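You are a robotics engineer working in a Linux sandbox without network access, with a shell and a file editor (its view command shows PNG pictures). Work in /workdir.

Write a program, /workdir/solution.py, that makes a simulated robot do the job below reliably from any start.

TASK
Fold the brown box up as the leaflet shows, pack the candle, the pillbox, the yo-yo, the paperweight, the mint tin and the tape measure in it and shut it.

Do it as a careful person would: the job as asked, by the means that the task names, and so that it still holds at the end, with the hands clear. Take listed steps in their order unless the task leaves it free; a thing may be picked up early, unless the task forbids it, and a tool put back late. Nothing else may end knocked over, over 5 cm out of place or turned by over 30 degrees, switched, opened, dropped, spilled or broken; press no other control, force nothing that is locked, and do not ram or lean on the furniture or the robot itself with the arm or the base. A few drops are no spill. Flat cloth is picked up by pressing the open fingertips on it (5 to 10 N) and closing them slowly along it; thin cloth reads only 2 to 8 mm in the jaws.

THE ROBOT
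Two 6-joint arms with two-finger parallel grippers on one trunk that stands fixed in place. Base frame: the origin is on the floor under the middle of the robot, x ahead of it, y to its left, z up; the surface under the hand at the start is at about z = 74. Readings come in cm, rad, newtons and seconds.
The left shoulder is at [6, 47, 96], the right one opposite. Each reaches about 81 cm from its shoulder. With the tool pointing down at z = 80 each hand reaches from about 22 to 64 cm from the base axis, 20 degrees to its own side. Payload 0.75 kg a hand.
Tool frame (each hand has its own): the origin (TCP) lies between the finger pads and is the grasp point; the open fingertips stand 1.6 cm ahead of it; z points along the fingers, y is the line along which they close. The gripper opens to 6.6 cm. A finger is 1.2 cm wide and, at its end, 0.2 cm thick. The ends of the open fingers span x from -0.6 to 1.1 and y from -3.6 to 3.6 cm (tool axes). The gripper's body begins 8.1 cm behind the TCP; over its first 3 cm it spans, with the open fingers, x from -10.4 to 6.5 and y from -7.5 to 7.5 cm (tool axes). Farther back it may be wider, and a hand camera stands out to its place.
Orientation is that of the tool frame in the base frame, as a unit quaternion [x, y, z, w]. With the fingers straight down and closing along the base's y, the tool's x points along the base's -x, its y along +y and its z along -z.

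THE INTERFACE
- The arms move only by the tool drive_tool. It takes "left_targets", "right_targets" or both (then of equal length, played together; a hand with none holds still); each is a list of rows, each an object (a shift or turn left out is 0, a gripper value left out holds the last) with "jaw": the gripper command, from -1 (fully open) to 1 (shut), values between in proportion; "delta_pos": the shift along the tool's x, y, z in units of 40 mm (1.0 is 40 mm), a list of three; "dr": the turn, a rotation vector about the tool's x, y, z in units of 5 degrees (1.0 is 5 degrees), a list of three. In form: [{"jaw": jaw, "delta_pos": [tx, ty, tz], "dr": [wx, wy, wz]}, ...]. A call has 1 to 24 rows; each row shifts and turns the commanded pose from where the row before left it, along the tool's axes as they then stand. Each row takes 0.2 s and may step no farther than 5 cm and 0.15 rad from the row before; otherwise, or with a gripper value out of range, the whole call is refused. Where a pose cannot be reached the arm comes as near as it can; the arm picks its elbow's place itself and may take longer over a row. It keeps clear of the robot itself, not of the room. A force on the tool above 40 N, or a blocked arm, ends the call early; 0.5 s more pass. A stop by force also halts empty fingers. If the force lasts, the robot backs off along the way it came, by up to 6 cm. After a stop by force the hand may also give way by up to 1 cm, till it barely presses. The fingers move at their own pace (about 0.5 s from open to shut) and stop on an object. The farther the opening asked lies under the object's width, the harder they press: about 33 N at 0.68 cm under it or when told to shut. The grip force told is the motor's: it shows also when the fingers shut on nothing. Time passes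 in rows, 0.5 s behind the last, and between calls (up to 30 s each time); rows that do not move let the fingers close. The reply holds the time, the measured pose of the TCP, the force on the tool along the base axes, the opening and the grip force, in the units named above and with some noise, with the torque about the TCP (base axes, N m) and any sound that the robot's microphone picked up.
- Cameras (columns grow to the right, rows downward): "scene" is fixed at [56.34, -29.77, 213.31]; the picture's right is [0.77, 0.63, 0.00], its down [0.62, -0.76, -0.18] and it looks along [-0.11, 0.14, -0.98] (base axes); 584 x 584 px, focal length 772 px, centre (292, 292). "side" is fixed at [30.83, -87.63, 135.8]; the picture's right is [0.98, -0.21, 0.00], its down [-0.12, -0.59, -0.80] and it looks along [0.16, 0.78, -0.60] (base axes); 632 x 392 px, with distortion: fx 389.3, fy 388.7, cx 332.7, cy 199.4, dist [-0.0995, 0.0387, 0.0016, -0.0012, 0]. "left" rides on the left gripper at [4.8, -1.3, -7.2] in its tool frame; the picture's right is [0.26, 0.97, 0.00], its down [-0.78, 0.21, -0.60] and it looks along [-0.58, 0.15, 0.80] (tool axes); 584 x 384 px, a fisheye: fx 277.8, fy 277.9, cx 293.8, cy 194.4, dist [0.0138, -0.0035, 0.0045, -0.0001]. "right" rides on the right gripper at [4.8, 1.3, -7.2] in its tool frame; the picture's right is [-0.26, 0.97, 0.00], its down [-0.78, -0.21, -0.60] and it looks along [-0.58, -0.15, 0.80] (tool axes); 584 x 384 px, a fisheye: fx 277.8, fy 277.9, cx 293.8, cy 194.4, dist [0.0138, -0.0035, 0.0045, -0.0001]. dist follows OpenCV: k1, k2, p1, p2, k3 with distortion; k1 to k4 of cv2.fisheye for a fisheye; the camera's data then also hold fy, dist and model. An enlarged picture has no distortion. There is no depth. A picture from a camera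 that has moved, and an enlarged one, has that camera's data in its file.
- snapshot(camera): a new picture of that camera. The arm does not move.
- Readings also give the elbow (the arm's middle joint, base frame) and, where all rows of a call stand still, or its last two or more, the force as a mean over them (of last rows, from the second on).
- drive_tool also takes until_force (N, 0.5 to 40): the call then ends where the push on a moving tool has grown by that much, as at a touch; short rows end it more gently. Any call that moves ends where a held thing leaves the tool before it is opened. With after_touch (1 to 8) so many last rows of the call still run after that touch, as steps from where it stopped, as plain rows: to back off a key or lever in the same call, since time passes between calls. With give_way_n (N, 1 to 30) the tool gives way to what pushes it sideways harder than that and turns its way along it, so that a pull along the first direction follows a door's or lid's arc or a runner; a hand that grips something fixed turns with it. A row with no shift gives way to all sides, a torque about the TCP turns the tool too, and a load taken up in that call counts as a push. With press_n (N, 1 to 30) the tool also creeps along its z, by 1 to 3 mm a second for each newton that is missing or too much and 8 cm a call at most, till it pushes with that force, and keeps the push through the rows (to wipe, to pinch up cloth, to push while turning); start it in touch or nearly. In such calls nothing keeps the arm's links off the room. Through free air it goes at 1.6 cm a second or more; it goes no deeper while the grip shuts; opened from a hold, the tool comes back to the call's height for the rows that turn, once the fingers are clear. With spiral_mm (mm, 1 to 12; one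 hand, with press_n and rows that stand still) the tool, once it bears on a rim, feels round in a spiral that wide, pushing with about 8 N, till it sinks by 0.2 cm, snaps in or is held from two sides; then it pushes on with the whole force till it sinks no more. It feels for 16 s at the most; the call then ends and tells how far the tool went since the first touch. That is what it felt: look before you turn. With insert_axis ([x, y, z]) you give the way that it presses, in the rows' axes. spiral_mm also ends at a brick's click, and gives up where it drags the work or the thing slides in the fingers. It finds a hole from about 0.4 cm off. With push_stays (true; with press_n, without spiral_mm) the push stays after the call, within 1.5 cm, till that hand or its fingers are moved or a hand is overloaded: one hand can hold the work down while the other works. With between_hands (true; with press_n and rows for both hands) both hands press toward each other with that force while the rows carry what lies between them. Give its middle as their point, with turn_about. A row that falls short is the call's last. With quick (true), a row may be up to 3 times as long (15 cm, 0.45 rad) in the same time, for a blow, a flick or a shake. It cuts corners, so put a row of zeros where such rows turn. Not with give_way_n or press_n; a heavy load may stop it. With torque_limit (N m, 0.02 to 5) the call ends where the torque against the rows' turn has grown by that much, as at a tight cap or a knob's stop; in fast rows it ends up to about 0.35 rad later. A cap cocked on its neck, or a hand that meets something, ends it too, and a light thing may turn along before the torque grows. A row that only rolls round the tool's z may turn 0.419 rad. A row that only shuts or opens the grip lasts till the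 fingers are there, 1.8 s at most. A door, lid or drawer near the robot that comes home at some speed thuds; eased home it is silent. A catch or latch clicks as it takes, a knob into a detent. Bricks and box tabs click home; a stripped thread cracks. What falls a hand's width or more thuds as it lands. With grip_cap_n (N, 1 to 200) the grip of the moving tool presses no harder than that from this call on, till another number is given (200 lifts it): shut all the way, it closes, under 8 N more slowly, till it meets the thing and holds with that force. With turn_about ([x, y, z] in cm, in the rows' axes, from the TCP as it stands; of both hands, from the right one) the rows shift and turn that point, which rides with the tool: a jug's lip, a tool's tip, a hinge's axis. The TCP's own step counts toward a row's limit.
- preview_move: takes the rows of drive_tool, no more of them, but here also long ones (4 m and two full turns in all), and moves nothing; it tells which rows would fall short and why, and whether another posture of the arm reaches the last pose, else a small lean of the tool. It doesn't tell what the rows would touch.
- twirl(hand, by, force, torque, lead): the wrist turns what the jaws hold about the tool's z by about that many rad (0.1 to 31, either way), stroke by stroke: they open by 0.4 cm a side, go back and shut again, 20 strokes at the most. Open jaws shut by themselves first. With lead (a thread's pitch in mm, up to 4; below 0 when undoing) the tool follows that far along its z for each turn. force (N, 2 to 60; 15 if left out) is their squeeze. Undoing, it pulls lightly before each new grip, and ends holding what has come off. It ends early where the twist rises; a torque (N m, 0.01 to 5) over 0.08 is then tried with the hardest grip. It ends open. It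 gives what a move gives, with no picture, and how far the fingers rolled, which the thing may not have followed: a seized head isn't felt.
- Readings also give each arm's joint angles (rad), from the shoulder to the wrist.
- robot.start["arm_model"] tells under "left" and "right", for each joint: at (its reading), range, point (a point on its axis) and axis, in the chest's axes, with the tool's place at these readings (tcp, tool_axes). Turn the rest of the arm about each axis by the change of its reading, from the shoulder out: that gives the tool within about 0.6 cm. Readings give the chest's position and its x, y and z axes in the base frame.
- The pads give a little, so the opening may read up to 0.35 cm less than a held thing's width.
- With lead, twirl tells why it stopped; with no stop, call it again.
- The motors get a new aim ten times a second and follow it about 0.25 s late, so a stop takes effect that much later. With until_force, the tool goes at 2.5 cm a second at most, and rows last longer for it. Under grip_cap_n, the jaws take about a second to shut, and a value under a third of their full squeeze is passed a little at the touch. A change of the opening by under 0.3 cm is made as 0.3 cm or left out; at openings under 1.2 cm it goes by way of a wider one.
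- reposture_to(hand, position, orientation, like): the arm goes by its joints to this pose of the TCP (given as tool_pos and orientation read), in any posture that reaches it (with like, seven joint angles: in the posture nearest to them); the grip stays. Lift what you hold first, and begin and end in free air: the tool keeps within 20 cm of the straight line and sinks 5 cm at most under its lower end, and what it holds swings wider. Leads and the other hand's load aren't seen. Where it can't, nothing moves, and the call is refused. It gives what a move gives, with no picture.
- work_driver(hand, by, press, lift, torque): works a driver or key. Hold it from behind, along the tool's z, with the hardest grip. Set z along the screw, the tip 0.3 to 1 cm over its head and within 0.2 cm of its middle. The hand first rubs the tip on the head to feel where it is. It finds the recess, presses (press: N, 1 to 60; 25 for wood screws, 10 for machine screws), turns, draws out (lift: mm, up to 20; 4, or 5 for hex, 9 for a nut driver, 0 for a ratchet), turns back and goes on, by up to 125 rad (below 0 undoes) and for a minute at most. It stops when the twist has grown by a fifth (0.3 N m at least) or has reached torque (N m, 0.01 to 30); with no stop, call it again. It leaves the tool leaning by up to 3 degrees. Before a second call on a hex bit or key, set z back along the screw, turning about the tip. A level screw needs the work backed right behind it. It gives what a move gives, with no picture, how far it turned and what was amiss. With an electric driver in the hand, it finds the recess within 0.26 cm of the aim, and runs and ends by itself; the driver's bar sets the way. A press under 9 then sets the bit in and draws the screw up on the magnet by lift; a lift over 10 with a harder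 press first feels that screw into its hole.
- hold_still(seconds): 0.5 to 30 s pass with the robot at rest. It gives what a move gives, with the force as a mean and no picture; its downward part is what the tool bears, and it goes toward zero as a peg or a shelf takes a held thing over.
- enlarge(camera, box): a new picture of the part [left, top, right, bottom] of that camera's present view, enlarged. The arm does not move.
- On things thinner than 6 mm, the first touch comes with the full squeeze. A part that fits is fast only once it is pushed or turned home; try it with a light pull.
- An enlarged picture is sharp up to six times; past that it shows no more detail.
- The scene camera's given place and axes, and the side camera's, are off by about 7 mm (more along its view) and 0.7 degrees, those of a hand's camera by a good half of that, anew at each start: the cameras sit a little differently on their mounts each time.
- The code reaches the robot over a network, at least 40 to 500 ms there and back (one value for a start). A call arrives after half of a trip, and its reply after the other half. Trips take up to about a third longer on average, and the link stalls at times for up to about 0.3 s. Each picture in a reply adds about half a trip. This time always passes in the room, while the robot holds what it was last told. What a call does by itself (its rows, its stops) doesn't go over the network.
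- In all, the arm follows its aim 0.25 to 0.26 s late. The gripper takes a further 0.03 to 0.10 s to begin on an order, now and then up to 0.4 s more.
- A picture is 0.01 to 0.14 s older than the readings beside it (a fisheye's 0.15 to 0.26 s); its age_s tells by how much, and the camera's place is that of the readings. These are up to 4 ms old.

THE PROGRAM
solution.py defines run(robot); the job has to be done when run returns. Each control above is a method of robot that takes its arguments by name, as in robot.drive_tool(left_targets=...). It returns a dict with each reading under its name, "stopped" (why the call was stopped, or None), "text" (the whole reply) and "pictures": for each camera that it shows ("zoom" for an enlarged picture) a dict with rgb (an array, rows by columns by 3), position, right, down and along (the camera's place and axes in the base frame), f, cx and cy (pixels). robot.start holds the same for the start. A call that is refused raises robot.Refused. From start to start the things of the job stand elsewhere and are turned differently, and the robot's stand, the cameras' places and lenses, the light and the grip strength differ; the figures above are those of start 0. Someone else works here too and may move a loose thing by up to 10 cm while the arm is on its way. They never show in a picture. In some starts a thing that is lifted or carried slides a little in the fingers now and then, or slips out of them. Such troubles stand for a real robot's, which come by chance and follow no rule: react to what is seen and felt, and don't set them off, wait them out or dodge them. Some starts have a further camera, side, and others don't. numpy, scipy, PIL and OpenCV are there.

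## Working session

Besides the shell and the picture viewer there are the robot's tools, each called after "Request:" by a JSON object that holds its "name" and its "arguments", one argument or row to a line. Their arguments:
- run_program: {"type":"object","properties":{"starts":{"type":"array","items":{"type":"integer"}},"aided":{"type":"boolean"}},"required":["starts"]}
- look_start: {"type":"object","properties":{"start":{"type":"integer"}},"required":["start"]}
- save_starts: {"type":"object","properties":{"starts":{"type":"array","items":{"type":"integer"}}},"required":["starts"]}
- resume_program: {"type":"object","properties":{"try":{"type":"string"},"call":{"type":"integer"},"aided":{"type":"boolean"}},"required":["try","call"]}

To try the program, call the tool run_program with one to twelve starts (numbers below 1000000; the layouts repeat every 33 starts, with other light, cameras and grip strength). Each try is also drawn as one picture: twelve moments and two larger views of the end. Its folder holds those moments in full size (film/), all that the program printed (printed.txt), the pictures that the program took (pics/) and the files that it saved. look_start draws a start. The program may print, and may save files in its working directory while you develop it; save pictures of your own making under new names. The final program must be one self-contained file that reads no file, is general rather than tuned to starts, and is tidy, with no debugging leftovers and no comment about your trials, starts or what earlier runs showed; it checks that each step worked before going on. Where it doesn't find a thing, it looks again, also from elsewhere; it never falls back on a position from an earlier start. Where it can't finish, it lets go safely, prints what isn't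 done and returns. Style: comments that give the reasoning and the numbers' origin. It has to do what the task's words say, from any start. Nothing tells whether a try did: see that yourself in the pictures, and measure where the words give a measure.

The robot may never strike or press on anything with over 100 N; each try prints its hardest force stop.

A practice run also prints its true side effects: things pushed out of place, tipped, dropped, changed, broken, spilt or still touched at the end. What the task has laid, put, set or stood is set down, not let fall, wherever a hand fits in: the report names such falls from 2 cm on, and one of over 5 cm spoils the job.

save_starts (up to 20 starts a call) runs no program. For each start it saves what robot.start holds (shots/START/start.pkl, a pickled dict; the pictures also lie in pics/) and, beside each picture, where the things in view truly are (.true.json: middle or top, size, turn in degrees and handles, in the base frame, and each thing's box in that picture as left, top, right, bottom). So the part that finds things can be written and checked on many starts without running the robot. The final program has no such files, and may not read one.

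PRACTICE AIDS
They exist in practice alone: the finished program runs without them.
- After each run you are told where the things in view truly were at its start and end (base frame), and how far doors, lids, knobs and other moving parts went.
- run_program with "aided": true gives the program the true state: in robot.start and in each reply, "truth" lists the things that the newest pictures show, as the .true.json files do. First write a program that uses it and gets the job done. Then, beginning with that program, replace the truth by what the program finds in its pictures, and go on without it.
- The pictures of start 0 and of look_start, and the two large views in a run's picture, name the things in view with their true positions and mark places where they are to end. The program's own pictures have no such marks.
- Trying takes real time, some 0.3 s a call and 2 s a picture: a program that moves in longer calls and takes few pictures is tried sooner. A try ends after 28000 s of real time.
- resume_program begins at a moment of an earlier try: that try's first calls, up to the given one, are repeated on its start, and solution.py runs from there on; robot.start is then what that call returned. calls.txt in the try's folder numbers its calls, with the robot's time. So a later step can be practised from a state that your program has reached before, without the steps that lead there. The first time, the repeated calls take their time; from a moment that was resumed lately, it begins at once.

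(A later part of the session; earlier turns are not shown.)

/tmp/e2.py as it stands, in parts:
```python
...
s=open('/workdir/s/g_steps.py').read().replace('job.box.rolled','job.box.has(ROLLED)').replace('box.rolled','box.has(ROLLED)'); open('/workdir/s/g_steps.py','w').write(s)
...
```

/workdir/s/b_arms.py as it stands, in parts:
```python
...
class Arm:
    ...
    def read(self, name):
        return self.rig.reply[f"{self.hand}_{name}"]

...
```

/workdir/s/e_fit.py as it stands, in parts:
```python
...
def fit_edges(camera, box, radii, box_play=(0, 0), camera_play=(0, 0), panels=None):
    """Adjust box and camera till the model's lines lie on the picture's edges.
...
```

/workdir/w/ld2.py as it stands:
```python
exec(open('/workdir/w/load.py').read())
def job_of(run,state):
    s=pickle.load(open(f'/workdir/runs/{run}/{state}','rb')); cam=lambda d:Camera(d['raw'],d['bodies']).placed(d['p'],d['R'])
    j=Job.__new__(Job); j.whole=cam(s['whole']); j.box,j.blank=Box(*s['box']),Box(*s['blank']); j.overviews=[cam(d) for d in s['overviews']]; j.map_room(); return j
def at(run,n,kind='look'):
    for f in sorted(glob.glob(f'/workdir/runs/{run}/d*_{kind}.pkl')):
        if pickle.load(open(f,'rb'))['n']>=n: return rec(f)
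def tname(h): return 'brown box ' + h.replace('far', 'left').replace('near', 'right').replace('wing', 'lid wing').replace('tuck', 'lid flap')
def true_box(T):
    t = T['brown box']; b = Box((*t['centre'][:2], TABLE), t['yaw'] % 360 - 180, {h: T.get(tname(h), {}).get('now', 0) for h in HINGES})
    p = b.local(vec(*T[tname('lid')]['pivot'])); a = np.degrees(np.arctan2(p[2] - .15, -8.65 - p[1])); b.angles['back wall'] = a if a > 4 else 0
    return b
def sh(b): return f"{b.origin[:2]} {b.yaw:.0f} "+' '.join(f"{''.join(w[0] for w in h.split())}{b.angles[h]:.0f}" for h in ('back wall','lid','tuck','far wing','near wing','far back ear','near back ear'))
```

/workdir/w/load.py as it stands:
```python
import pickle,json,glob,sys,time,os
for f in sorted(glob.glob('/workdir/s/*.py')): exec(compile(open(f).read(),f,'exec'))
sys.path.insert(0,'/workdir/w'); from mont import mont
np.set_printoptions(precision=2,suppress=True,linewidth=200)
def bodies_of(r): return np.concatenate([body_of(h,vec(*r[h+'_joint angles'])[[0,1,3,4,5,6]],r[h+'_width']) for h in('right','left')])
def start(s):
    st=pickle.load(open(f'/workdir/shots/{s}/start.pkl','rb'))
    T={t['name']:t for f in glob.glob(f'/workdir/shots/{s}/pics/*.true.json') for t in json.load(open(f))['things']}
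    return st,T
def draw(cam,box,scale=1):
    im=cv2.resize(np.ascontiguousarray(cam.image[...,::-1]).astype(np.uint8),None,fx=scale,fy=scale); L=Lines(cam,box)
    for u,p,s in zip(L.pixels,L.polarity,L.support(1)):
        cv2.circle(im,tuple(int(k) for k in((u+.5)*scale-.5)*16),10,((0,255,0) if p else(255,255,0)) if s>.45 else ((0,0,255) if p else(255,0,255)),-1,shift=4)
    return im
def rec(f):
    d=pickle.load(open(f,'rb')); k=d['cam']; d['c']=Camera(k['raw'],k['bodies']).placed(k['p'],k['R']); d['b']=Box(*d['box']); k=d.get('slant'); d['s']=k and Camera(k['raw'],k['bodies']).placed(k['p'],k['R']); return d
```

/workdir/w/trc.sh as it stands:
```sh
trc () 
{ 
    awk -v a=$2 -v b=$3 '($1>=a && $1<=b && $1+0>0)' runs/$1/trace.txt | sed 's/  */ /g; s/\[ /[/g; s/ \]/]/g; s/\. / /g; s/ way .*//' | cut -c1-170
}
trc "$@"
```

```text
truly, at the start (base frame, cm): brown box middle [47.0, -21.6, 74.1], turned -176.0 degrees; candle middle [45.8, 27.4, 76.2], turned -176.0 degrees; brown box inside top [47.0, -21.8, 74.3], turned -176.0 degrees; pillbox middle [36.9, 26.7, 75.8], turned -176.0 degrees; yo-yo middle [46.5, 18.4, 76.2], turned -176.0 degrees; paperweight middle [37.5, 17.7, 75.9], turned -176.0 degrees; mint tin middle [47.2, 9.4, 75.7], turned -176.0 degrees; tape measure middle [38.2, 9.0, 75.7], turned -176.0 degrees; brown box right front ear middle [33.9, -11.3, 74.1], turned to -0.0 degrees (shut 90.0, open 0.0); brown box right side middle [34.6, -22.5, 74.1], turned to 0.0 degrees (shut 90.0, open 0.0); brown box inner wall middle [45.9, -5.6, 74.1], turned to 0.0 degrees (shut 90.0, open 0.0); brown box wall top middle [46.1, -8.1, 74.1], turned to -0.0 degrees (shut 90.0, open 0.0); brown box front wall middle [46.3, -10.7, 74.1], turned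 to -0.0 degrees (shut 90.0, open 0.0); blue kit board middle [42.0, 18.0, 74.4], turned -176.0 degrees; brown box right back ear middle [35.4, -33.3, 74.1], turned to 0.0 degrees (shut 90.0, open 0.0); brown box left front ear middle [58.6, -9.6, 74.1], turned to -0.0 degrees (shut 90.0, open 0.0)
truly, at the end (base frame, cm): brown box middle [40.4, -9.3, 74.1], turned -177.0 degrees; candle middle [34.7, -12.6, 75.6], turned 131.0 degrees; brown box inside top [40.4, -9.5, 74.3], turned -177.0 degrees; pillbox middle [34.0, -6.4, 75.2], turned 174.0 degrees; yo-yo middle [40.2, -13.2, 75.6], turned 128.0 degrees; paperweight middle [39.4, -6.5, 75.3], turned 122.0 degrees; mint tin middle [46.3, -12.2, 75.1], turned 93.0 degrees; tape measure middle [46.2, -6.1, 75.2], turned 143.0 degrees; brown box right back ear middle [33.3, -18.1, 76.4], turned to 89.7 degrees (shut 90.0, open 0.0); brown box back wall middle [40.9, -18.1, 76.4], turned to 87.4 degrees (shut 90.0, open 0.0); blue kit board middle [42.0, 18.1, 74.4], turned -176.0 degrees; brown box left back ear middle [48.5, -17.2, 76.4], turned to 89.7 degrees (shut 90.0, open 0.0); brown box lid middle [40.5, -10.0, 78.6], turned to 92.8 degrees (shut 90.0, open 0.0); brown box right lid wing middle [30.9, -10.3, 76.9], turned to 93.4 degrees (shut 90.0, open 0.0); brown box right side middle [30.2, -10.0, 76.4], turned to 89.2 degrees (shut 90.0, open 0.0); brown box right front ear middle [32.6, -1.5, 76.4], turned to 89.6 degrees (shut 90.0, open 0.0)
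truly, parts that move: brown box right front ear turns from 90 (shut) to 0 (open) degrees: -0 at the start, -28.1 to 130 on the way, 89.6 at the end; brown box right side turns from 90 (shut) to 0 (open) degrees: 0 at the start, 0 to 147 on the way, 89.2 at the end; brown box inner wall turns from 90 (shut) to 0 (open) degrees: 0 at the start, -0.9 to 108.7 on the way, 98 at the end; brown box wall top turns from 90 (shut) to 0 (open) degrees: -0 at the start, -0.1 to 97.5 on the way, 81 at the end; brown box front wall turns from 90 (shut) to 0 (open) degrees: -0 at the start, -0.1 to 94.1 on the way, 89.4 at the end; brown box right back ear turns from 90 (shut) to 0 (open) degrees: 0 at the start, -28 to 172 on the way, 89.7 at the end; brown box left front ear turns from 90 (shut) to 0 (open) degrees: -0 at the start, -24.2 to 125.5 on the way, 89.6 at the end; brown box right lid wing turns from 90 (shut) to 0 (open) degrees: 0 at the start, -0.5 to 165.6 on the way, 93.4 at the end

start 70: the program ran to its end; ended at 2044 s after 1084 calls; force stops 0; side effects: none; picture: runs/087_start70/film.png
truly, at the start (base frame, cm): brown box middle [40.2, -18.7, 74.1], turned -160.0 degrees; candle middle [33.9, 16.7, 76.2], turned -84.0 degrees; brown box inside top [40.3, -18.9, 74.3], turned -160.0 degrees; pillbox middle [34.9, 7.7, 75.8], turned -84.0 degrees; yo-yo middle [42.9, 17.6, 76.2], turned -84.0 degrees; paperweight middle [43.9, 8.7, 75.9], turned -84.0 degrees; mint tin middle [51.8, 18.6, 75.7], turned -84.0 degrees; tape measure middle [52.6, 9.6, 75.7], turned -84.0 degrees; blue kit board middle [43.4, 13.2, 74.4], turned -84.0 degrees; brown box right front ear middle [24.8, -12.4, 74.1], turned to -0.0 degrees (shut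 90.0, open 0.0); towel basket middle [63.5, 44.0, 77.5], turned -90.0 degrees; brown box inner wall middle [34.9, -3.6, 74.1], turned to 0.0 degrees (shut 90.0, open 0.0); brown box wall top middle [35.7, -6.0, 74.1], turned to -0.0 degrees (shut 90.0, open 0.0); dishtowel middle [66.2, 42.7, 76.5], its own corners [[66.6, 55.6, 74.5], [59.3, 41.8, 74.7], [72.2, 31.1, 74.5], [72.6, 44.0, 76.1]], 22% lying open; brown box front wall middle [36.6, -8.5, 74.1], turned to -0.0 degrees (shut 90.0, open 0.0); brown box right side middle [28.5, -22.9, 74.1], turned to 0.0 degrees (shut 90.0, open 0.0)
truly, at the end (base frame, cm): brown box middle [37.8, -11.8, 74.1], turned -175.0 degrees; candle middle [32.0, -15.4, 75.6], turned -123.0 degrees; brown box inside top [37.8, -12.0, 74.3], turned -175.0 degrees; pillbox middle [30.8, -9.4, 75.2], turned -94.0 degrees; yo-yo middle [37.8, -15.7, 75.6], turned 142.0 degrees; paperweight middle [36.6, -9.0, 75.3], turned -54.0 degrees; mint tin middle [43.9, -14.6, 75.1], turned -85.0 degrees; tape measure middle [42.7, -8.1, 75.2], turned -139.0 degrees; brown box right back ear middle [30.8, -20.7, 76.4], turned to 89.4 degrees (shut 90.0, open 0.0); brown box back wall middle [38.5, -20.6, 76.4], turned to 87.2 degrees (shut 90.0, open 0.0); brown box left back ear middle [46.0, -19.5, 76.4], turned to 89.3 degrees (shut 90.0, open 0.0); brown box lid middle [37.8, -12.5, 78.7], turned to 92.7 degrees (shut 90.0, open 0.0); brown box right lid wing middle [28.3, -13.0, 76.9], turned to 96.4 degrees (shut 90.0, open 0.0); blue kit board middle [43.4, 13.2, 74.4], turned -84.0 degrees; brown box right side middle [27.6, -12.6, 76.4], turned to 89.8 degrees (shut 90.0, open 0.0); brown box left lid wing middle [47.4, -11.4,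 76.9], turned to 91.9 degrees (shut 90.0, open 0.0)
truly, parts that move: brown box right front ear turns from 90 (shut) to 0 (open) degrees: -0 at the start, -32.3 to 126 on the way, 89.6 at the end; brown box inner wall turns from 90 (shut) to 0 (open) degrees: 0 at the start, -0.9 to 109.4 on the way, 88 at the end; brown box wall top turns from 90 (shut) to 0 (open) degrees: -0 at the start, -0 to 98.3 on the way, 91.1 at the end; brown box front wall turns from 90 (shut) to 0 (open) degrees: -0 at the start, -0.1 to 93.3 on the way, 89.3 at the end; brown box right side turns from 90 (shut) to 0 (open) degrees: 0 at the start, 0 to 148 on the way, 89.8 at the end; brown box right lid wing turns from 90 (shut) to 0 (open) degrees: 0 at the start, 0 to 172 on the way, 96.4 at the end; brown box lid turns from 90 (shut) to 0 (open) degrees: 0 at the start, -2 to 92.7 on the way, 92.7 at the end; brown box back wall turns from 90 (shut) to 0 (open) degrees: -0 at the start, -1 to 90.7 on the way, 87.2 at the end

start 75: the program ran to its end; ended at 2396 s after 1362 calls; force stops 4, the hardest at 40 N; side effects: none; picture: runs/087_start75/film.png
truly, at the start (base frame, cm): brown box middle [41.6, -8.2, 74.1], turned 150.0 degrees; candle middle [41.6, 26.7, 76.2], turned -88.0 degrees; brown box inside top [41.5, -8.3, 74.3], turned 150.0 degrees; pillbox middle [42.0, 17.7, 75.8], turned -88.0 degrees; yo-yo middle [50.6, 27.0, 76.2], turned -88.0 degrees; paperweight middle [51.0, 18.0, 75.9], turned -88.0 degrees; mint tin middle [59.6, 27.3, 75.7], turned -88.0 degrees; tape measure middle [59.7, 18.3, 75.7], turned -88.0 degrees; blue kit board middle [50.8, 22.5, 74.4], turned -88.0 degrees; brown box right side middle [30.9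, -1.9, 74.1], turned to 0.0 degrees (shut 90.0, open 0.0); brown box right back ear middle [25.4, -11.3, 74.1], turned to 0.0 degrees (shut 90.0, open 0.0); brown box back wall middle [36.0, -17.6, 74.1], turned to -0.0 degrees (shut 90.0, open 0.0); brown box right front ear middle [36.6, 7.7, 74.1], turned to -0.0 degrees (shut 90.0, open 0.0); brown box right lid wing middle [20.8, -21.0, 74.1], turned to 0.0 degrees (shut 90.0, open 0.0); towel basket middle [63.5, 54.0, 77.5], turned -90.0 degrees; dishtowel middle [66.2, 52.7, 76.5], its own corners [[66.6, 65.6, 74.5], [59.3, 51.8, 74.7], [72.2, 41.1, 74.5], [72.6, 54.0, 76.1]], 22% lying open
truly, at the end (base frame, cm): brown box middle [38.5, -10.9, 74.1], turned -172.0 degrees; brown box inside top [38.5, -11.1, 74.3], turned -172.0 degrees; pillbox middle [31.1, -9.1, 75.2], turned -96.0 degrees; yo-yo middle [38.7, -14.8, 75.6], turned -140.0 degrees; paperweight middle [37.7, -8.1, 75.3], turned -172.0 degrees; mint tin middle [44.8, -13.4, 75.1], turned 97.0 degrees; tape measure middle [43.6, -7.5, 75.2], turned -95.0 degrees; brown box right back ear middle [32.1, -20.3, 76.4], turned to 89.3 degrees (shut 90.0, open 0.0); brown box back wall middle [39.8, -19.6, 76.4], turned to 87.1 degrees (shut 90.0, open 0.0); brown box lid middle [38.6, -11.7, 78.9], turned to 91.2 degrees (shut 90.0, open 0.0); brown box left back ear middle [47.3, -18.1, 76.4], turned to 89.3 degrees (shut 90.0, open 0.0); brown box right lid wing middle [29.0, -12.7, 77.2], turned to 91.4 degrees (shut 90.0, open 0.0); brown box right side middle [28.4, -12.4, 76.4], turned to 89.0 degrees (shut 90.0, open 0.0); blue kit board middle [50.8, 22.5, 74.4], turned -88.0 degrees; brown box left lid wing middle [48.0, -9.9, 77.2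], turned to 94.4 degrees (shut 90.0, open 0.0); brown box left side middle [48.6, -9.5, 76.4], turned to 89.0 degrees (shut 90.0, open 0.0)
truly, parts that move: brown box right side turns from 90 (shut) to 0 (open) degrees: 0 at the start, 0 to 141.3 on the way, 89 at the end; brown box right back ear turns from 90 (shut) to 0 (open) degrees: 0 at the start, -14.2 to 172 on the way, 89.3 at the end; brown box back wall turns from 90 (shut) to 0 (open) degrees: -0 at the start, -0.7 to 90.7 on the way, 87.1 at the end; brown box right front ear turns from 90 (shut) to 0 (open) degrees: -0 at the start, -14.2 to 124.8 on the way, 89.6 at the end; brown box right lid wing turns from 90 (shut) to 0 (open) degrees: 0 at the start, 0 to 165.4 on the way, 91.4 at the end; brown box left lid wing turns from 90 (shut) to 0 (open) degrees: 0 at the start, 0 to 170.3 on the way, 94.4 at the end; brown box lid turns from 90 (shut) to 0 (open) degrees: -0 at the start, -0.7 to 91.6 on the way, 91.2 at the end; brown box left back ear turns from 90 (shut) to 0 (open) degrees: 0 at the start, -11.1 to 172 on the way, 89.3 at the end

start 76: the program ran to its end; ended at 1911 s after 1105 calls; force stops 0; side effects: none; picture: runs/087_start76/film.png
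truly, at the start (base frame, cm): brown box middle [45.9, -13.0, 74.1], turned 148.0 degrees; candle middle [33.9, 21.8, 76.2], turned -88.0 degrees; brown box inside top [45.8, -13.1, 74.3], turned 148.0 degrees; pillbox middle [34.3, 12.9, 75.8], turned -88.0 degrees; yo-yo middle [42.9, 22.2, 76.2], turned -88.0 degrees; paperweight middle [43.3, 13.2, 75.9], turned -88.0 degrees; mint tin middle [51.9, 22.6, 75.7], turned -88.0 degrees; tape measure middle [52.1, 13.6, 75.7], turned -88.0 degrees; brown box right side middle [35.3, -6.4, 74.1], turned to 0.0 degrees (shut 90.0, open 0.0); brown box right back ear middle [29.7, -15.7, 74.1], turned to 0.0 degrees (shut 90.0, open 0.0); brown box right front ear middle [41.2, 3.1, 74.1], turned to -0.0 degrees (shut 90.0, open 0.0); blue kit board middle [43.1, 17.7, 74.4], turned -88.0 degrees; brown box back wall middle [40.2, -22.3, 74.1], turned to -0.0 degrees (shut 90.0, open 0.0); brown box front wall middle [51.7, -3.7, 74.1], turned to -0.0 degrees (shut 90.0, open 0.0); brown box right lid wing middle [24.8, -25.4, 74.1], turned to 0.0 degrees (shut 90.0, open 0.0); brown box wall top middle [53.0, -1.5, 74.1], turned to -0.0 degrees (shut 90.0, open 0.0)
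truly, at the end (base frame, cm): brown box middle [36.5, -11.4, 74.1], turned -176.0 degrees; candle middle [30.2, -15.1, 75.6], turned -82.0 degrees; brown box inside top [36.6, -11.5, 74.3], turned -176.0 degrees; pillbox middle [30.1, -9.3, 75.2], turned 7.0 degrees; yo-yo middle [36.2, -15.2, 75.6], turned -83.0 degrees; paperweight middle [35.1, -8.7, 75.3], turned -117.0 degrees; mint tin middle [42.3, -14.6, 75.1], turned -86.0 degrees; tape measure middle [41.7, -8.3, 75.2], turned -83.0 degrees; brown box back wall middle [37.2, -20.1, 76.4], turned to 87.2 degrees (shut 90.0, open 0.0); brown box right back ear middle [29.6, -20.3, 76.4], turned to 90.2 degrees (shut 90.0, open 0.0); brown box left back ear middle [44.8, -19.1, 76.4], turned to 89.4 degrees (shut 90.0, open 0.0); brown box lid middle [36.6, -12.1, 78.7], turned to 92.5 degrees (shut 90.0, open 0.0); blue kit board middle [43.1, 17.7, 74.4], turned -88.0 degrees; brown box right lid wing middle [26.9, -12.5, 76.9], turned to 90.9 degrees (shut 90.0, open 0.0); brown box right side middle [26.4, -12.2, 76.4], turned to 90.7 degrees (shut 90.0, open 0.0); brown box left lid wing middle [46.1, -11.0, 77.0], turned to 95.2 degrees (shut 90.0, open 0.0)
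truly, parts that move: brown box right side turns from 90 (shut) to 0 (open) degrees: 0 at the start, 0 to 141.7 on the way, 90.7 at the end; brown box right back ear turns from 90 (shut) to 0 (open) degrees: 0 at the start, -14.9 to 172 on the way, 90.2 at the end; brown box right front ear turns from 90 (shut) to 0 (open) degrees: -0 at the start, -14.9 to 130.8 on the way, 89.6 at the end; brown box back wall turns from 90 (shut) to 0 (open) degrees: -0 at the start, -0.8 to 90.8 on the way, 87.2 at the end; brown box front wall turns from 90 (shut) to 0 (open) degrees: -0 at the start, -0.3 to 90.7 on the way, 89.4 at the end; brown box right lid wing turns from 90 (shut) to 0 (open) degrees: 0 at the start, 0 to 164.4 on the way, 90.9 at the end; brown box wall top turns from 90 (shut) to 0 (open) degrees: -0 at the start, -0 to 98.4 on the way, 80.7 at the end; brown box left lid wing turns from 90 (shut) to 0 (open) degrees: 0 at the start, 0 to 172 on the way, 95.2 at the end

start 84: the program ran to its end; ended at 1748 s after 1012 calls; force stops 0; side effects: none; picture: runs/087_start84/film.png
truly, at the start (base frame, cm): brown box middle [47.3, -24.5, 74.1], turned -165.0 degrees; candle middle [39.4, 13.2, 76.2], turned -88.0 degrees; brown box inside top [47.3, -24.7, 74.3], turned -165.0 degrees; pillbox middle [39.7, 4.2, 75.8], turned -88.0 degrees; yo-yo middle [48.4, 13.5, 76.2], turned -88.0 degrees; paperweight middle [48.7, 4.5, 75.9], turned -88.0 degrees; mint tin middle [57.4, 13.8, 75.7], turned -88.0 degrees; tape measure middle [57.5, 4.8, 75.7], turned -88.0 degrees; brown box right front ear middle [32.4, -17.1, 74.1], turned to -0.0 degrees (shut 90.0, open 0.0); brown box right side middle [35.3, -27.8, 74.1],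 turned to 0.0 degrees (shut 90.0, open 0.0); brown box front wall middle [44.4, -14.0, 74.1], turned to -0.0 degrees (shut 90.0, open 0.0); brown box wall top middle [43.7, -11.5, 74.1], turned to -0.0 degrees (shut 90.0, open 0.0); brown box inner wall middle [43.0, -9.1, 74.1], turned to 0.0 degrees (shut 90.0, open 0.0); blue kit board middle [48.6, 9.0, 74.4], turned -88.0 degrees; brown box right back ear middle [38.2, -38.3, 74.1], turned to 0.0 degrees (shut 90.0, open 0.0); brown box back wall middle [50.2, -35.1, 74.1], turned to -0.0 degrees (shut 90.0, open 0.0)
truly, at the end (base frame, cm): brown box middle [40.2, -10.7, 74.1], turned -176.0 degrees; candle middle [34.2, -14.1, 75.6], turned -130.0 degrees; brown box inside top [40.2, -10.9, 74.3], turned -176.0 degrees; pillbox middle [33.7, -7.8, 75.2], turned -100.0 degrees; yo-yo middle [39.8, -14.6, 75.6], turned -114.0 degrees; paperweight middle [39.0, -8.3, 75.3], turned -115.0 degrees; mint tin middle [46.4, -13.2, 75.1], turned -85.0 degrees; tape measure middle [44.8, -7.6, 75.2], turned -56.0 degrees; brown box right back ear middle [33.1, -19.6, 76.4], turned to 89.3 degrees (shut 90.0, open 0.0); brown box back wall middle [40.8, -19.5, 76.4], turned to 86.8 degrees (shut 90.0, open 0.0); brown box lid middle [40.2, -11.5, 79.3], turned to 88.7 degrees (shut 90.0, open 0.0); brown box left back ear middle [48.4, -18.5, 76.4], turned to 89.3 degrees (shut 90.0, open 0.0); brown box right lid wing middle [30.6, -11.7, 77.6], turned to 92.9 degrees (shut 90.0, open 0.0); brown box right side middle [30.0, -11.4, 76.4], turned to 89.5 degrees (shut 90.0, open 0.0); brown box left lid wing middle [49.9, -10.4, 77.6], turned to 89.6 degrees (shut 90.0, open 0.0); blue kit board middle [48.6, 9.2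, 74.4], turned -88.0 degrees
truly, parts that move: brown box right front ear turns from 90 (shut) to 0 (open) degrees: -0 at the start, -48.7 to 127.8 on the way, 89.6 at the end; brown box right side turns from 90 (shut) to 0 (open) degrees: 0 at the start, 0 to 151.9 on the way, 89.5 at the end; brown box front wall turns from 90 (shut) to 0 (open) degrees: -0 at the start, -0.4 to 92.2 on the way, 89.3 at the end; brown box wall top turns from 90 (shut) to 0 (open) degrees: -0 at the start, -0.2 to 97.7 on the way, 91.7 at the end; brown box inner wall turns from 90 (shut) to 0 (open) degrees: 0 at the start, -0.1 to 109 on the way, 87.4 at the end; brown box right back ear turns from 90 (shut) to 0 (open) degrees: 0 at the start, -48.7 to 172 on the way, 89.3 at the end; brown box back wall turns from 90 (shut) to 0 (open) degrees: -0 at the start, -0.3 to 90.7 on the way, 86.8 at the end; brown box right lid wing turns from 90 (shut) to 0 (open) degrees: 0 at the start, 0 to 166.4 on the way, 92.9 at the end

start 85: the program ran to its end; ended at 1750 s after 986 calls; force stops 1, the hardest at 41 N; side effects: none; picture: runs/087_start85/film.png
truly, at the start (base frame, cm): brown box middle [43.5, -23.3, 74.1], turned -172.0 degrees; candle middle [46.6, 24.4, 76.2], turned 172.0 degrees; brown box inside top [43.6, -23.5, 74.3], turned -172.0 degrees; pillbox middle [37.6, 25.6, 75.8], turned 172.0 degrees; yo-yo middle [45.4, 15.5, 76.2], turned 172.0 degrees; paperweight middle [36.4, 16.7, 75.9], turned 172.0 degrees; mint tin middle [44.2, 6.6, 75.7], turned 172.0 degrees; tape measure middle [35.3, 8.0, 75.7], turned 172.0 degrees; brown box front wall middle [42.0, -12.5, 74.1], turned to -0.0 degrees (shut 90.0, open 0.0);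 brown box wall top middle [41.6, -10.0, 74.1], turned to -0.0 degrees (shut 90.0, open 0.0); brown box right front ear middle [29.7, -14.0, 74.1], turned to -0.0 degrees (shut 90.0, open 0.0); brown box inner wall middle [41.3, -7.5, 74.1], turned to 0.0 degrees (shut 90.0, open 0.0); brown box right side middle [31.3, -25.1, 74.1], turned to 0.0 degrees (shut 90.0, open 0.0); brown box left front ear middle [54.2, -10.5, 74.1], turned to -0.0 degrees (shut 90.0, open 0.0); brown box left side middle [55.8, -21.6, 74.1], turned to 0.0 degrees (shut 90.0, open 0.0); brown box back wall middle [45.1, -34.2, 74.1], turned to -0.0 degrees (shut 90.0, open 0.0)
truly, at the end (base frame, cm): brown box middle [40.2, -9.0, 74.1], turned -176.0 degrees; candle middle [34.5, -12.8, 75.6], turned 161.0 degrees; brown box inside top [40.3, -9.2, 74.3], turned -176.0 degrees; pillbox middle [33.8, -6.6, 75.2], turned 162.0 degrees; yo-yo middle [40.2, -12.8, 75.6], turned 163.0 degrees; paperweight middle [39.1, -6.1, 75.3], turned -175.0 degrees; mint tin middle [45.9, -12.4, 75.1], turned 93.0 degrees; tape measure middle [45.9, -6.1, 75.2], turned 133.0 degrees; brown box right back ear middle [29.3, -20.2, 76.4], turned to -38.4 degrees (shut 90.0, open 0.0); brown box back wall middle [40.9, -17.7, 76.4], turned to 87.0 degrees (shut 90.0, open 0.0); blue kit board middle [40.9, 16.1, 74.4], turned 172.0 degrees; brown box left back ear middle [48.5, -16.7, 76.4], turned to 89.3 degrees (shut 90.0, open 0.0); brown box lid middle [40.3, -9.7, 78.9], turned to 91.3 degrees (shut 90.0, open 0.0); brown box right lid wing middle [30.6, -10.1, 77.2], turned to 91.6 degrees (shut 90.0, open 0.0); brown box right side middle [30.1, -9.8, 76.4], turned to 88.7 degrees (shut 90.0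, open 0.0); brown box right front ear middle [32.3, -1.2, 76.5], turned to 89.6 degrees (shut 90.0, open 0.0)
truly, parts that move: brown box front wall turns from 90 (shut) to 0 (open) degrees: -0 at the start, -0.5 to 90.7 on the way, 89.4 at the end; brown box wall top turns from 90 (shut) to 0 (open) degrees: -0 at the start, -0 to 97.9 on the way, 80.7 at the end; brown box right front ear turns from 90 (shut) to 0 (open) degrees: -0 at the start, -62.3 to 128.3 on the way, 89.6 at the end; brown box inner wall turns from 90 (shut) to 0 (open) degrees: 0 at the start, -0.1 to 109.5 on the way, 98.2 at the end; brown box right side turns from 90 (shut) to 0 (open) degrees: 0 at the start, 0 to 155.5 on the way, 88.7 at the end; brown box left front ear turns from 90 (shut) to 0 (open) degrees: -0 at the start, -16.8 to 123.1 on the way, 90.9 at the end; brown box left side turns from 90 (shut) to 0 (open) degrees: 0 at the start, 0 to 143.5 on the way, 89.1 at the end; brown box back wall turns from 90 (shut) to 0 (open) degrees: -0 at the start, -1.5 to 90.9 on the way, 87 at the end
```

```bash
cd /workdir; tail -25 runs/087_start41/out.txt | cut -c1-220; echo ======; sed -n '/wall top/,$p' runs/087_start44/out.txt | grep -v '^ *H\|^[0-9.]*/' | cut -c1-200 | head -50
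```

```text
5.0/32
4.5/29
3.7/21
   STOP 558 row 2 (right hand): the held thing left the tool; the comma
  look 563 t1021 [ 39.5 -11.6] 5 err [ 0.3 -1.1 -1.1] nbe54/63 nw27/27
  look 585 t1056 [ 40.3 -11.5] 5 err [ 0.3 -1.1 -1.2] nbe60/63 nw92/93
STEP 585 folding the tuck
 H4.97
4.9/24
4.8/24
4.2/22
3.5/22
3.4/25
   STOP 604 row 2 (right hand): the held thing left the tool; the comma
  look 609 t1096 [ 40.2 -11.4] 4 err [ 0.2 -1.1 -1.8] K28/20
  look 629 t1129 [40.  -9.7] 5 err [ 0.3 -1.1 -1.4] K76/74 nbe52/63
STEP 629 squaring the back ears
  look 658 t1196 [40.  -9.8] 4 err [ 0.3 -1.1 -1.5] fbe94/94 nbe42/94
   way l -22 2.9
  look 679 t1247 [ 40.1 -10. ] 4 err [ 0.3 -1.1 -1.7] fbe93/94 nbe44/99
   way l -22 2.6
  look 701 t1300 [ 40.2 -10.2] 4 err [ 0.3 -1.1 -1.8] fbe93/94 nbe44/102
   way l -22 2.4
  look 722 t1352 [ 40.3 -10.6] 4 err [ 0.2 -1.2 -1. ] fbe94/94 nbe45/103
Giving up: squaring the back ears does not take. Not done: squaring the back ears, raising the back wall, packing the candle, the pillbox, the yo-yo, the paperweight, the mint tin, the tape measure, shutting the lid.
======
STEP 392 folding the wall top
  look 416 t622 [ 37.4 -23.1] 8 err [0.7 0.2 0.8] T0 ffe63
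  look 433 t656 [ 37.3 -23.1] 8 err [0.6 0.2 0.8] T3 nfe67
  look 457 t698 [ 37.5 -24.4] 9 err [0.7 0.3 1.5] T12
STEP 457 raising the front wall
  carry to [ 37. -23.] 8.0
  look 468 t720 [ 37.  -23.3] 8 err [0.7 0.2 1.2] fs83 fbe58/61
   way l (-40, 0) 0.5
  look 489 t762 [ 37.  -23.3] 8 err [0.7 0.2 1.3] F30 T36 fs71 ffe66
   way l (-40, 0) 0.5
  look 510 t810 [ 37.1 -23.2] 8 err [0.6 0.2 1.4] F36
STEP 510 rolling the inner wall into its slots
  carry to [ 38. -12.] 8.0
  look 521 t840 [ 37.9 -12.3] 8 err [0.5 0.2 1.3] F30 fs82 ffe78
   way l -6 0.8
   STOP 540 row 4 (left hand): the held thing left the tool; the comman
  look 560 t913 [ 38.7 -13.4] 10 err [0.5 0.2 1. ] F40 T86 I8/78 ffe82 ns78/79 nfe76/78
  carry to [ 38. -12.] 8.0
  look 572 t945 [ 37.9 -12. ] 8 err [0.5 0.2 1. ] I8/78 nfe80/78
   way l -6 1.2
  look 609 t1013 [ 38.4 -13.2] 9 err [0.5 0.3 1.5] F40 I8/81
  carry to [ 38. -12.] 8.0
  look 621 t1044 [ 37.9 -11.9] 8 err [0.5 0.3 0.9] I6/80
   way l -6 1.3
  look 663 t1116 [ 38.1 -12.6] 8 err [0.5 0.2 1.3] F38 T92 I30/80 fs82 ns80/81 nfe100/80
   way l -12 1.2
    694 ['left hand out of reach, approached as far as the arm can: row 5 (row 5: the arm would meet the other arm; short by 0.7 cm and 0.0 rad)']
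Stopped (the left hand fell short); looking again.
Giving up: it found no way there; nothing moved. Not done: rolling the inner wall into its slots, folding the far wing, folding the near wing, folding the tuck, squaring the back ears, raising the bac
```

```bash
cd /workdir; grep -n 'STEP\|nbe\|Stopped' runs/087_start85/out.txt | cut -c1-170 | head -70; python3 w/t25.py '087*'
```

```text
7:STEP 91 folding the near side
19:  look 155 t212 [ 45.9 -18.5] 6 err [0.3 0.2 0.3] ns86/86 nfe0/-29 nbe0/-29
20:STEP 155 folding the far side
22:  look 164 t230 [ 44. -19.] -12 err [0.4 0.2 0.3] nfe0/-29 nbe0/-29
28:  look 189 t274 [ 44.4 -19.2] -12 err [ 0.4  0.1 -0. ] fs10 nfe0/-29 nbe0/-29
30:  look 211 t312 [ 42.7 -18.9] -11 err [0.3 0.1 0.6] fs33 nfe0/-29 nbe0/-29
31:  look 232 t348 [ 41.8 -19. ] -11 err [ 0.3  0.1 -0.1] fs76 nfe0/-29 nbe0/-29
32:  look 251 t380 [ 39.8 -18.6] -10 err [ 0.3  0.1 -0.2] fs81 fbe0/-4 nfe0/-29 nbe0/-29
33:STEP 251 turning the near front ear in
35:  look 263 t405 [ 43.9 -19. ] -16 err [0.3 0.2 0.2] fbe0/-4 nfe0/-29 nbe0/-29
36:  look 284 t436 [ 44.  -18.6] -15 err [ 0.4  0.1 -0.3] fbe0/-4 ns80/79 nfe63/64 nbe0/-29
37:STEP 284 turning the near back ear in
39:Stopped (the force on the tool passed its limit at 41 N); looking again.
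40:  look 295 t453 [ 44.2 -18.7] -16 err [0.3 0.1 0.1] fbe0/-4 ns69/70 nbe88/-27
41:STEP 295 turning the far back ear in
43:  look 318 t494 [ 44.4 -18.8] -16 err [ 0.6  0.1 -0.7] fs76 fbe63/64 ns72/75 nbe88/-27
44:STEP 318 turning the far front ear in
46:  look 332 t525 [ 40.1 -22. ] 8 err [ 0.3  0.1 -0.1] fs82 nbe91/-28
48:  look 354 t560 [ 40.  -22.4] 8 err [0.3 0.1 0.5] fs69 ffe63 nbe94/-28
49:STEP 354 folding the wall top
55:  look 377 t602 [ 39.8 -22.3] 9 err [ 0.3  0.2 -0.1] T3/6 nbe96/-28
56:  look 396 t642 [ 39.8 -22.9] 10 err [0.3 0.1 0.6] T18/13 nbe98/-28
57:STEP 396 raising the front wall
59:  look 410 t668 [ 40.1 -22. ] 12 err [ 0.3  0.1 -0. ] T18/13 fs82 nbe91/-28
61:  look 433 t716 [ 40.2 -22. ] 12 err [ 0.4  0.1 -0.1] F38/42 T24/15 fs73 ffe66 nfe74/74 nbe92/-28
62:STEP 433 rolling the inner wall into its slots
64:  look 447 t750 [ 39.9 -11. ] 5 err [0.1 0.1 0.7] F32 fs78 ffe74 nbe91/-27
69:  look 483 t817 [ 39.9 -10.8] 5 err [0.3 0.1 0.1] F90 nbe90/-27
70:STEP 483 folding the far wing
79:  look 509 t867 [ 39.5 -10.6] 3 err [ 0.3  0.1 -0. ] fw18 nbe91/-27
81:  look 533 t908 [ 38.3 -10.7] 3 err [0.3 0.1 0.2] fw96/92 nbe91/-27
82:STEP 533 folding the near wing
84:  look 546 t938 [41.  -9.9] 4 err [0.4 0.2 0.1] nbe91/-27
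92:  look 570 t976 [41.4 -9.7] 5 err [0.4 0.1 0.3] nbe90/-27 nw27/28
93:  look 591 t1012 [42.2 -9.5] 6 err [0.3 0.2 0.5] nbe90/-27 nw90/92
94:STEP 591 folding the tuck
102:  look 615 t1052 [42.2 -9. ] 5 err [ 0.3  0.1 -0. ] K18/20 fw98/92 nbe95/-27
103:  look 633 t1084 [42.1 -8.2] 5 err [0.4 0.3 0.1] K68/72 nbe88/-27
104:STEP 633 squaring the back ears
105:  look 656 t1138 [42.2 -8.4] 5 err [0.3 0.2 0.4] K68/72 fbe91/94 nbe88/-27
106:STEP 656 raising the back wall
109:  look 677 t1193 [42.2 -8.5] 6 err [0.3 0.1 0.5] B30/28 K68/72 fw98/91 nbe84/-29
110:STEP 677 packing the candle, the pillbox, the yo-yo, the paperweight, the mint tin, the tape measure
112:  look 688 t1216 [ 39.9 -15.3] 8 err [0.4 0.1 0.6] K66/72 nbe91/-29
116:  look 711 t1257 [ 39.9 -15.3] 8 err [0.4 0.1 0.7] K66/72 fbe92 nbe90/-29
120:  look 736 t1296 [ 39.9 -15.2] 8 err [0.3 0.2 0.7] K64/72 nbe90/-29
124:  look 759 t1335 [ 39.9 -15.2] 8 err [0.3 0.2 0.7] K64/72 nbe90/-29
128:  look 784 t1374 [ 39.9 -15.3] 8 err [0.3 0.1 0.8] K64/72 nbe90/-29
132:  look 805 t1412 [ 39.9 -15.2] 8 err [0.3 0.2 0.7] K64/72 nbe90/-29
136:  look 830 t1454 [ 39.9 -15.3] 8 err [0.3 0.1 0.7] K64/72 nbe90/-29
140:  look 853 t1493 [ 39.9 -15.2] 8 err [0.3 0.2 0.7] K64/72 nbe90/-29
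144:  look 878 t1534 [ 39.9 -15.2] 8 err [0.3 0.2 0.7] K64/72 nbe90/-29
148:  look 903 t1574 [ 39.9 -15.2] 8 err [0.3 0.2 0.7] K64/72 nbe90/-29
152:  look 927 t1614 [ 39.9 -15.3] 8 err [0.3 0.1 0.8] K64/72 nbe90/-29
154:  look 930 t1614 [ 39.9 -15.3] 8 err [0.3 0.1 0.8] K64/72 nbe90/-29
155:STEP 930 shutting the lid
157:  look 943 t1641 [40.7 -8.8] 4 err [0.4 0.1 0.2] K64/72 fw97/91 nbe86/-29
165:  look 986 t1750 [40.5 -8.8] 4 err [0.3 0.2 0.5] B86/88 fbe96/89 fw80 nbe80/-38 nw80/92
far side 10 / 23 first 9 / 12
far wing 11 / 12 first 11 / 11
near side 12 / 16 first 8 / 12
near wing 11 / 13 first 10 / 11
tuck 11 / 11 first 11 / 11
wall top 13 / 14 first 11 / 12
35 near s 0  H5.97 p34 0.3 f 9.3 9.2 -0.5 -0.4 -0.1 | 8.5 0.0 
35 near s 1  H5.81 p32 0.3 f 8.8 9.3 -0.8 -0. 0.5 | 8.9 21.7 25.9 10.2 OK
41 far wi 0 (-1, -10, 45) H5.24 p36 -0.3 f 9.8 9.9 -0.1 -0.1 0.1 | 9.3 23.4 33.0 33.7 14.0 OK
41 far wi 1 (-1, -10, 45) H4.59 p36 0.1 f 9.4 6.1 -0.2 0.2 -0.1 | 51.3 89.8 
44 far si 0  H5.9 p35 0.5 f 8.8 9.1 -0.4 0.1 0.1 | 7.7 21.2 31.8 
44 near s 0  H6.01 p35 0.2 f 9.5 9.4 -0.2 -0.3 0.6 | 9.4 22.7 10.4 
44 near s 1  H5.83 p31 0.2 f 9.0 8.7 -0.2 -0.6 0.1 | 19.5 32.3 36.7 41.3 56.0 OK
48 near s 0  H5.92 p30 0.3 f 8.9 8.9 -0.5 -0. 0.2 | 9.1 0.0 
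48 near s 1  H5.82 p37 0.5 f 9.2 9.2 -0.6 0.3 0.1 | 9.5 21.6 30.7 11.6 OK
48 far si 0 (-1, 10, 45)  H5.75 p27 0.5 f 8.6 9.0 -0.5 0.3 0. | 7.7 0.0 
48 far si 1 (-1, 10, 45)  H5.73 p29 0.6 f 9.0 8.4 -0.4 -0.1 0.3 | 8.0 0.0 
48 far si 2 (-1, 10, 45)  H5.32 p30 0.5 f 8.6 9.5 -0.3 -0.3 0.3 | 8.0 19.4 6.2 
48 far si 3 (-1, 10, 45)  H5.43 p26 0.4 f 9.1 8.6 0.1 -0.2 -0.1 | 14.1 21.4 28.8 37.2 OK
48 wall t 0  H6.26 p22 0.1 f 8.5 9.0 -0.6 0.4 0.1 | 4.5 11.2 0.9 
48 wall t 1  H5.91 p36 0.5 f 9.1 9.2 -0.9 0.5 0.3 | 4.9 11.3 16.7 19.6 3.4 OK
48 near w 0  H5.33 p20 -0.1 f 8.9 8.8 -0.1 -0.3 -0.2 | 10.8 0.1 
48 near w 1 (1, 10, 45) 0 H5.25 p35 0 f 8.8 8.8 0.2 -0.1 -0.7 | 10.2 -0.5 
48 near w 2  H5.14 p38 1 f 8.7 8.6 -0.1 0.1 0.2 | 11.2 24.2 30.4 34.9 49.8 OK
75 far si 0  H5.89 p38 0.7 f 8.6 9.2 -0.8 0.4 0.1 | 7.5 0.1 
75 far si 1  H5.71 p33 0.4 f 8.7 9.3 -0.3 0.1 0.1 | 8.3 21.3 9.6 
75 far si 2  H5.63 p30 0.3 f 8.6 9.8 -0.2 0.1 0.3 | 18.1 31.3 
75 far si 3  H5.37 p33 0.3 f 9.3 9.5 -0. -0. 0.6 | 24.3 33.1 
75 far si 4  H5.31 p27 0.3 f 8.7 9.6 -0.6 0.4 -0.2 | 25.1 35.7 
75 far si 5  H5.08 p28 0.2 f 9.3 9.5 -0.3 0.2 0.4 | 26.5 
75 far si 6  H5.39 p26 -1 f 9.6 9.6 -0.4 0.2 -0.2 | 27.3 37.1 
75 far si 7  H5.13 p30 0.3 f 8.7 9.1 -0.2 0.2 -0.1 | 31.8 
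75 far si 8  H5.08 p27 0.4 f 9.5 8.7 -0.4 0.3 0.2 | 32.2 41.8 
76 near s 0  H5.6 p25 0.3 f 8.9 9.3 -1. 0.2 1.4 | 8.4 20.4 6.2 
76 near s 1  H5.86 p29 0.4 f 8.9 8.8 -0.3 0.3 0.2 | 14.8 28.1 36.2 39.1 53.6 OK
```

```bash
cd /workdir; sed -n 8,19p runs/087_start85/out.txt | tr '\n' ' '; echo; w/trc.sh 087_start85 284 292; cat > w/t30.py <<'EOF'
exec(open("/workdir/w/ld2.py").read())
def show(items,W=500):
    top,bot=[],[]
    for run,n in items:
        j=job_of(run,os.path.basename(sorted(glob.glob(f'/workdir/runs/{run}/state_*.pkl'))[0])); d=at(run,n); c,s=d['c'],d['s']; c.room=s.room=j.room
        top.append(cv2.resize(draw(c,d['b']),(W,W))); s=fit_edges(s,d['b'],(6,4,3),camera_play=(.25,.5)).camera; bot.append(cv2.resize(draw(s,d['b']),(W,W*384//584)))
    cv2.imwrite('/workdir/w/m.png',np.vstack([np.hstack(top),np.hstack(bot)]))
if __name__=='__main__': show([('087_start'+k.split(':')[0] if '_' not in k else k.split(':')[0],int(k.split(':')[1])) for k in sys.argv[1:]])
EOF
python3 w/t30.py 85:295 41:629 41:701
```

```text
 H6.07 6.0/23 5.9/26 5.8/28 4.6/19 0.4/4   look 115 t149 [ 43.2 -18.8] 8 err [ 0.3  0.1 -0.1] ns16/16    STOP 128 row 2 (right hand): the held thing left the tool; the comma   look 133 t177 [ 45.  -18.7] 6 err [0.3 0.1 0.4] ns38/38    way r (1, -10) 1.6    STOP 147 row 5 (right hand): the held thing left the tool; the comma   look 155 t212 [ 45.9 -18.5] 6 err [0.3 0.2 0.3] ns86/86 nfe0/-29 nbe0/-29 
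285 443 r 13 Q [-11.07 -8.69 7.85] e [-0.04 -0.01 0.] F [3 2 4.] p0 w6.6/6.6 f0.0 r [-0.2 0.1 -0.1] box [-0.3 -0.2] 0 -28.7
287 445 r 3 [-11.07 -8.69 1.45] e [-1.04 0.1 0.75] F [-13 4 27.] p0 w6.6/6.6 f0.5 r [-0.4 0.1 0.8] box [0.1 -0.3] 1 -29.6
288 446 r 2 [-9.97 -8.39 1.35] e [-2.27 -0.24 0.72] F [2 4 3.] p0 w6.6/6.6 f0.3 r [-1.5 0.2 -0.3] box [0 -0.3] 1 -29.9
289 447 r 2 [-12.24 -8.63 2.49] e [0.11 0.17 0.33] F [3 4 -8.] p0 w6.6/6.6 f0.0 r [0.6 -0.2 0.5] box [-0 -0.2] 0 -27.1
290 448 r 2 [-12.24 -8.63 2.49] e [0.11 0.16 0.35] F [3 4 -8.] p0 w6.6/6.6 f0.1 r [0.5 -0.2 0.5] box [-0 -0.2] 0 -27.1
291 449 r 2 [-13.01 -7.58 5.19] e [0.06 -0.13 0.23] F [-0 -1 -8.] p0 w6.6/6.6 f0.0 r [0.2 -0.1 0.4] box [-0 -0.2] 0 -27.1
292 451 r 3 [-13.01 -7.58 12.19] e [-0.03 -0.21 0.35] F [-0 -1 -7.] p0 w6.6/6.6 f0.0 r [0.1 0.1 0.3] box [-0 -0.2] 0 -27.1
```

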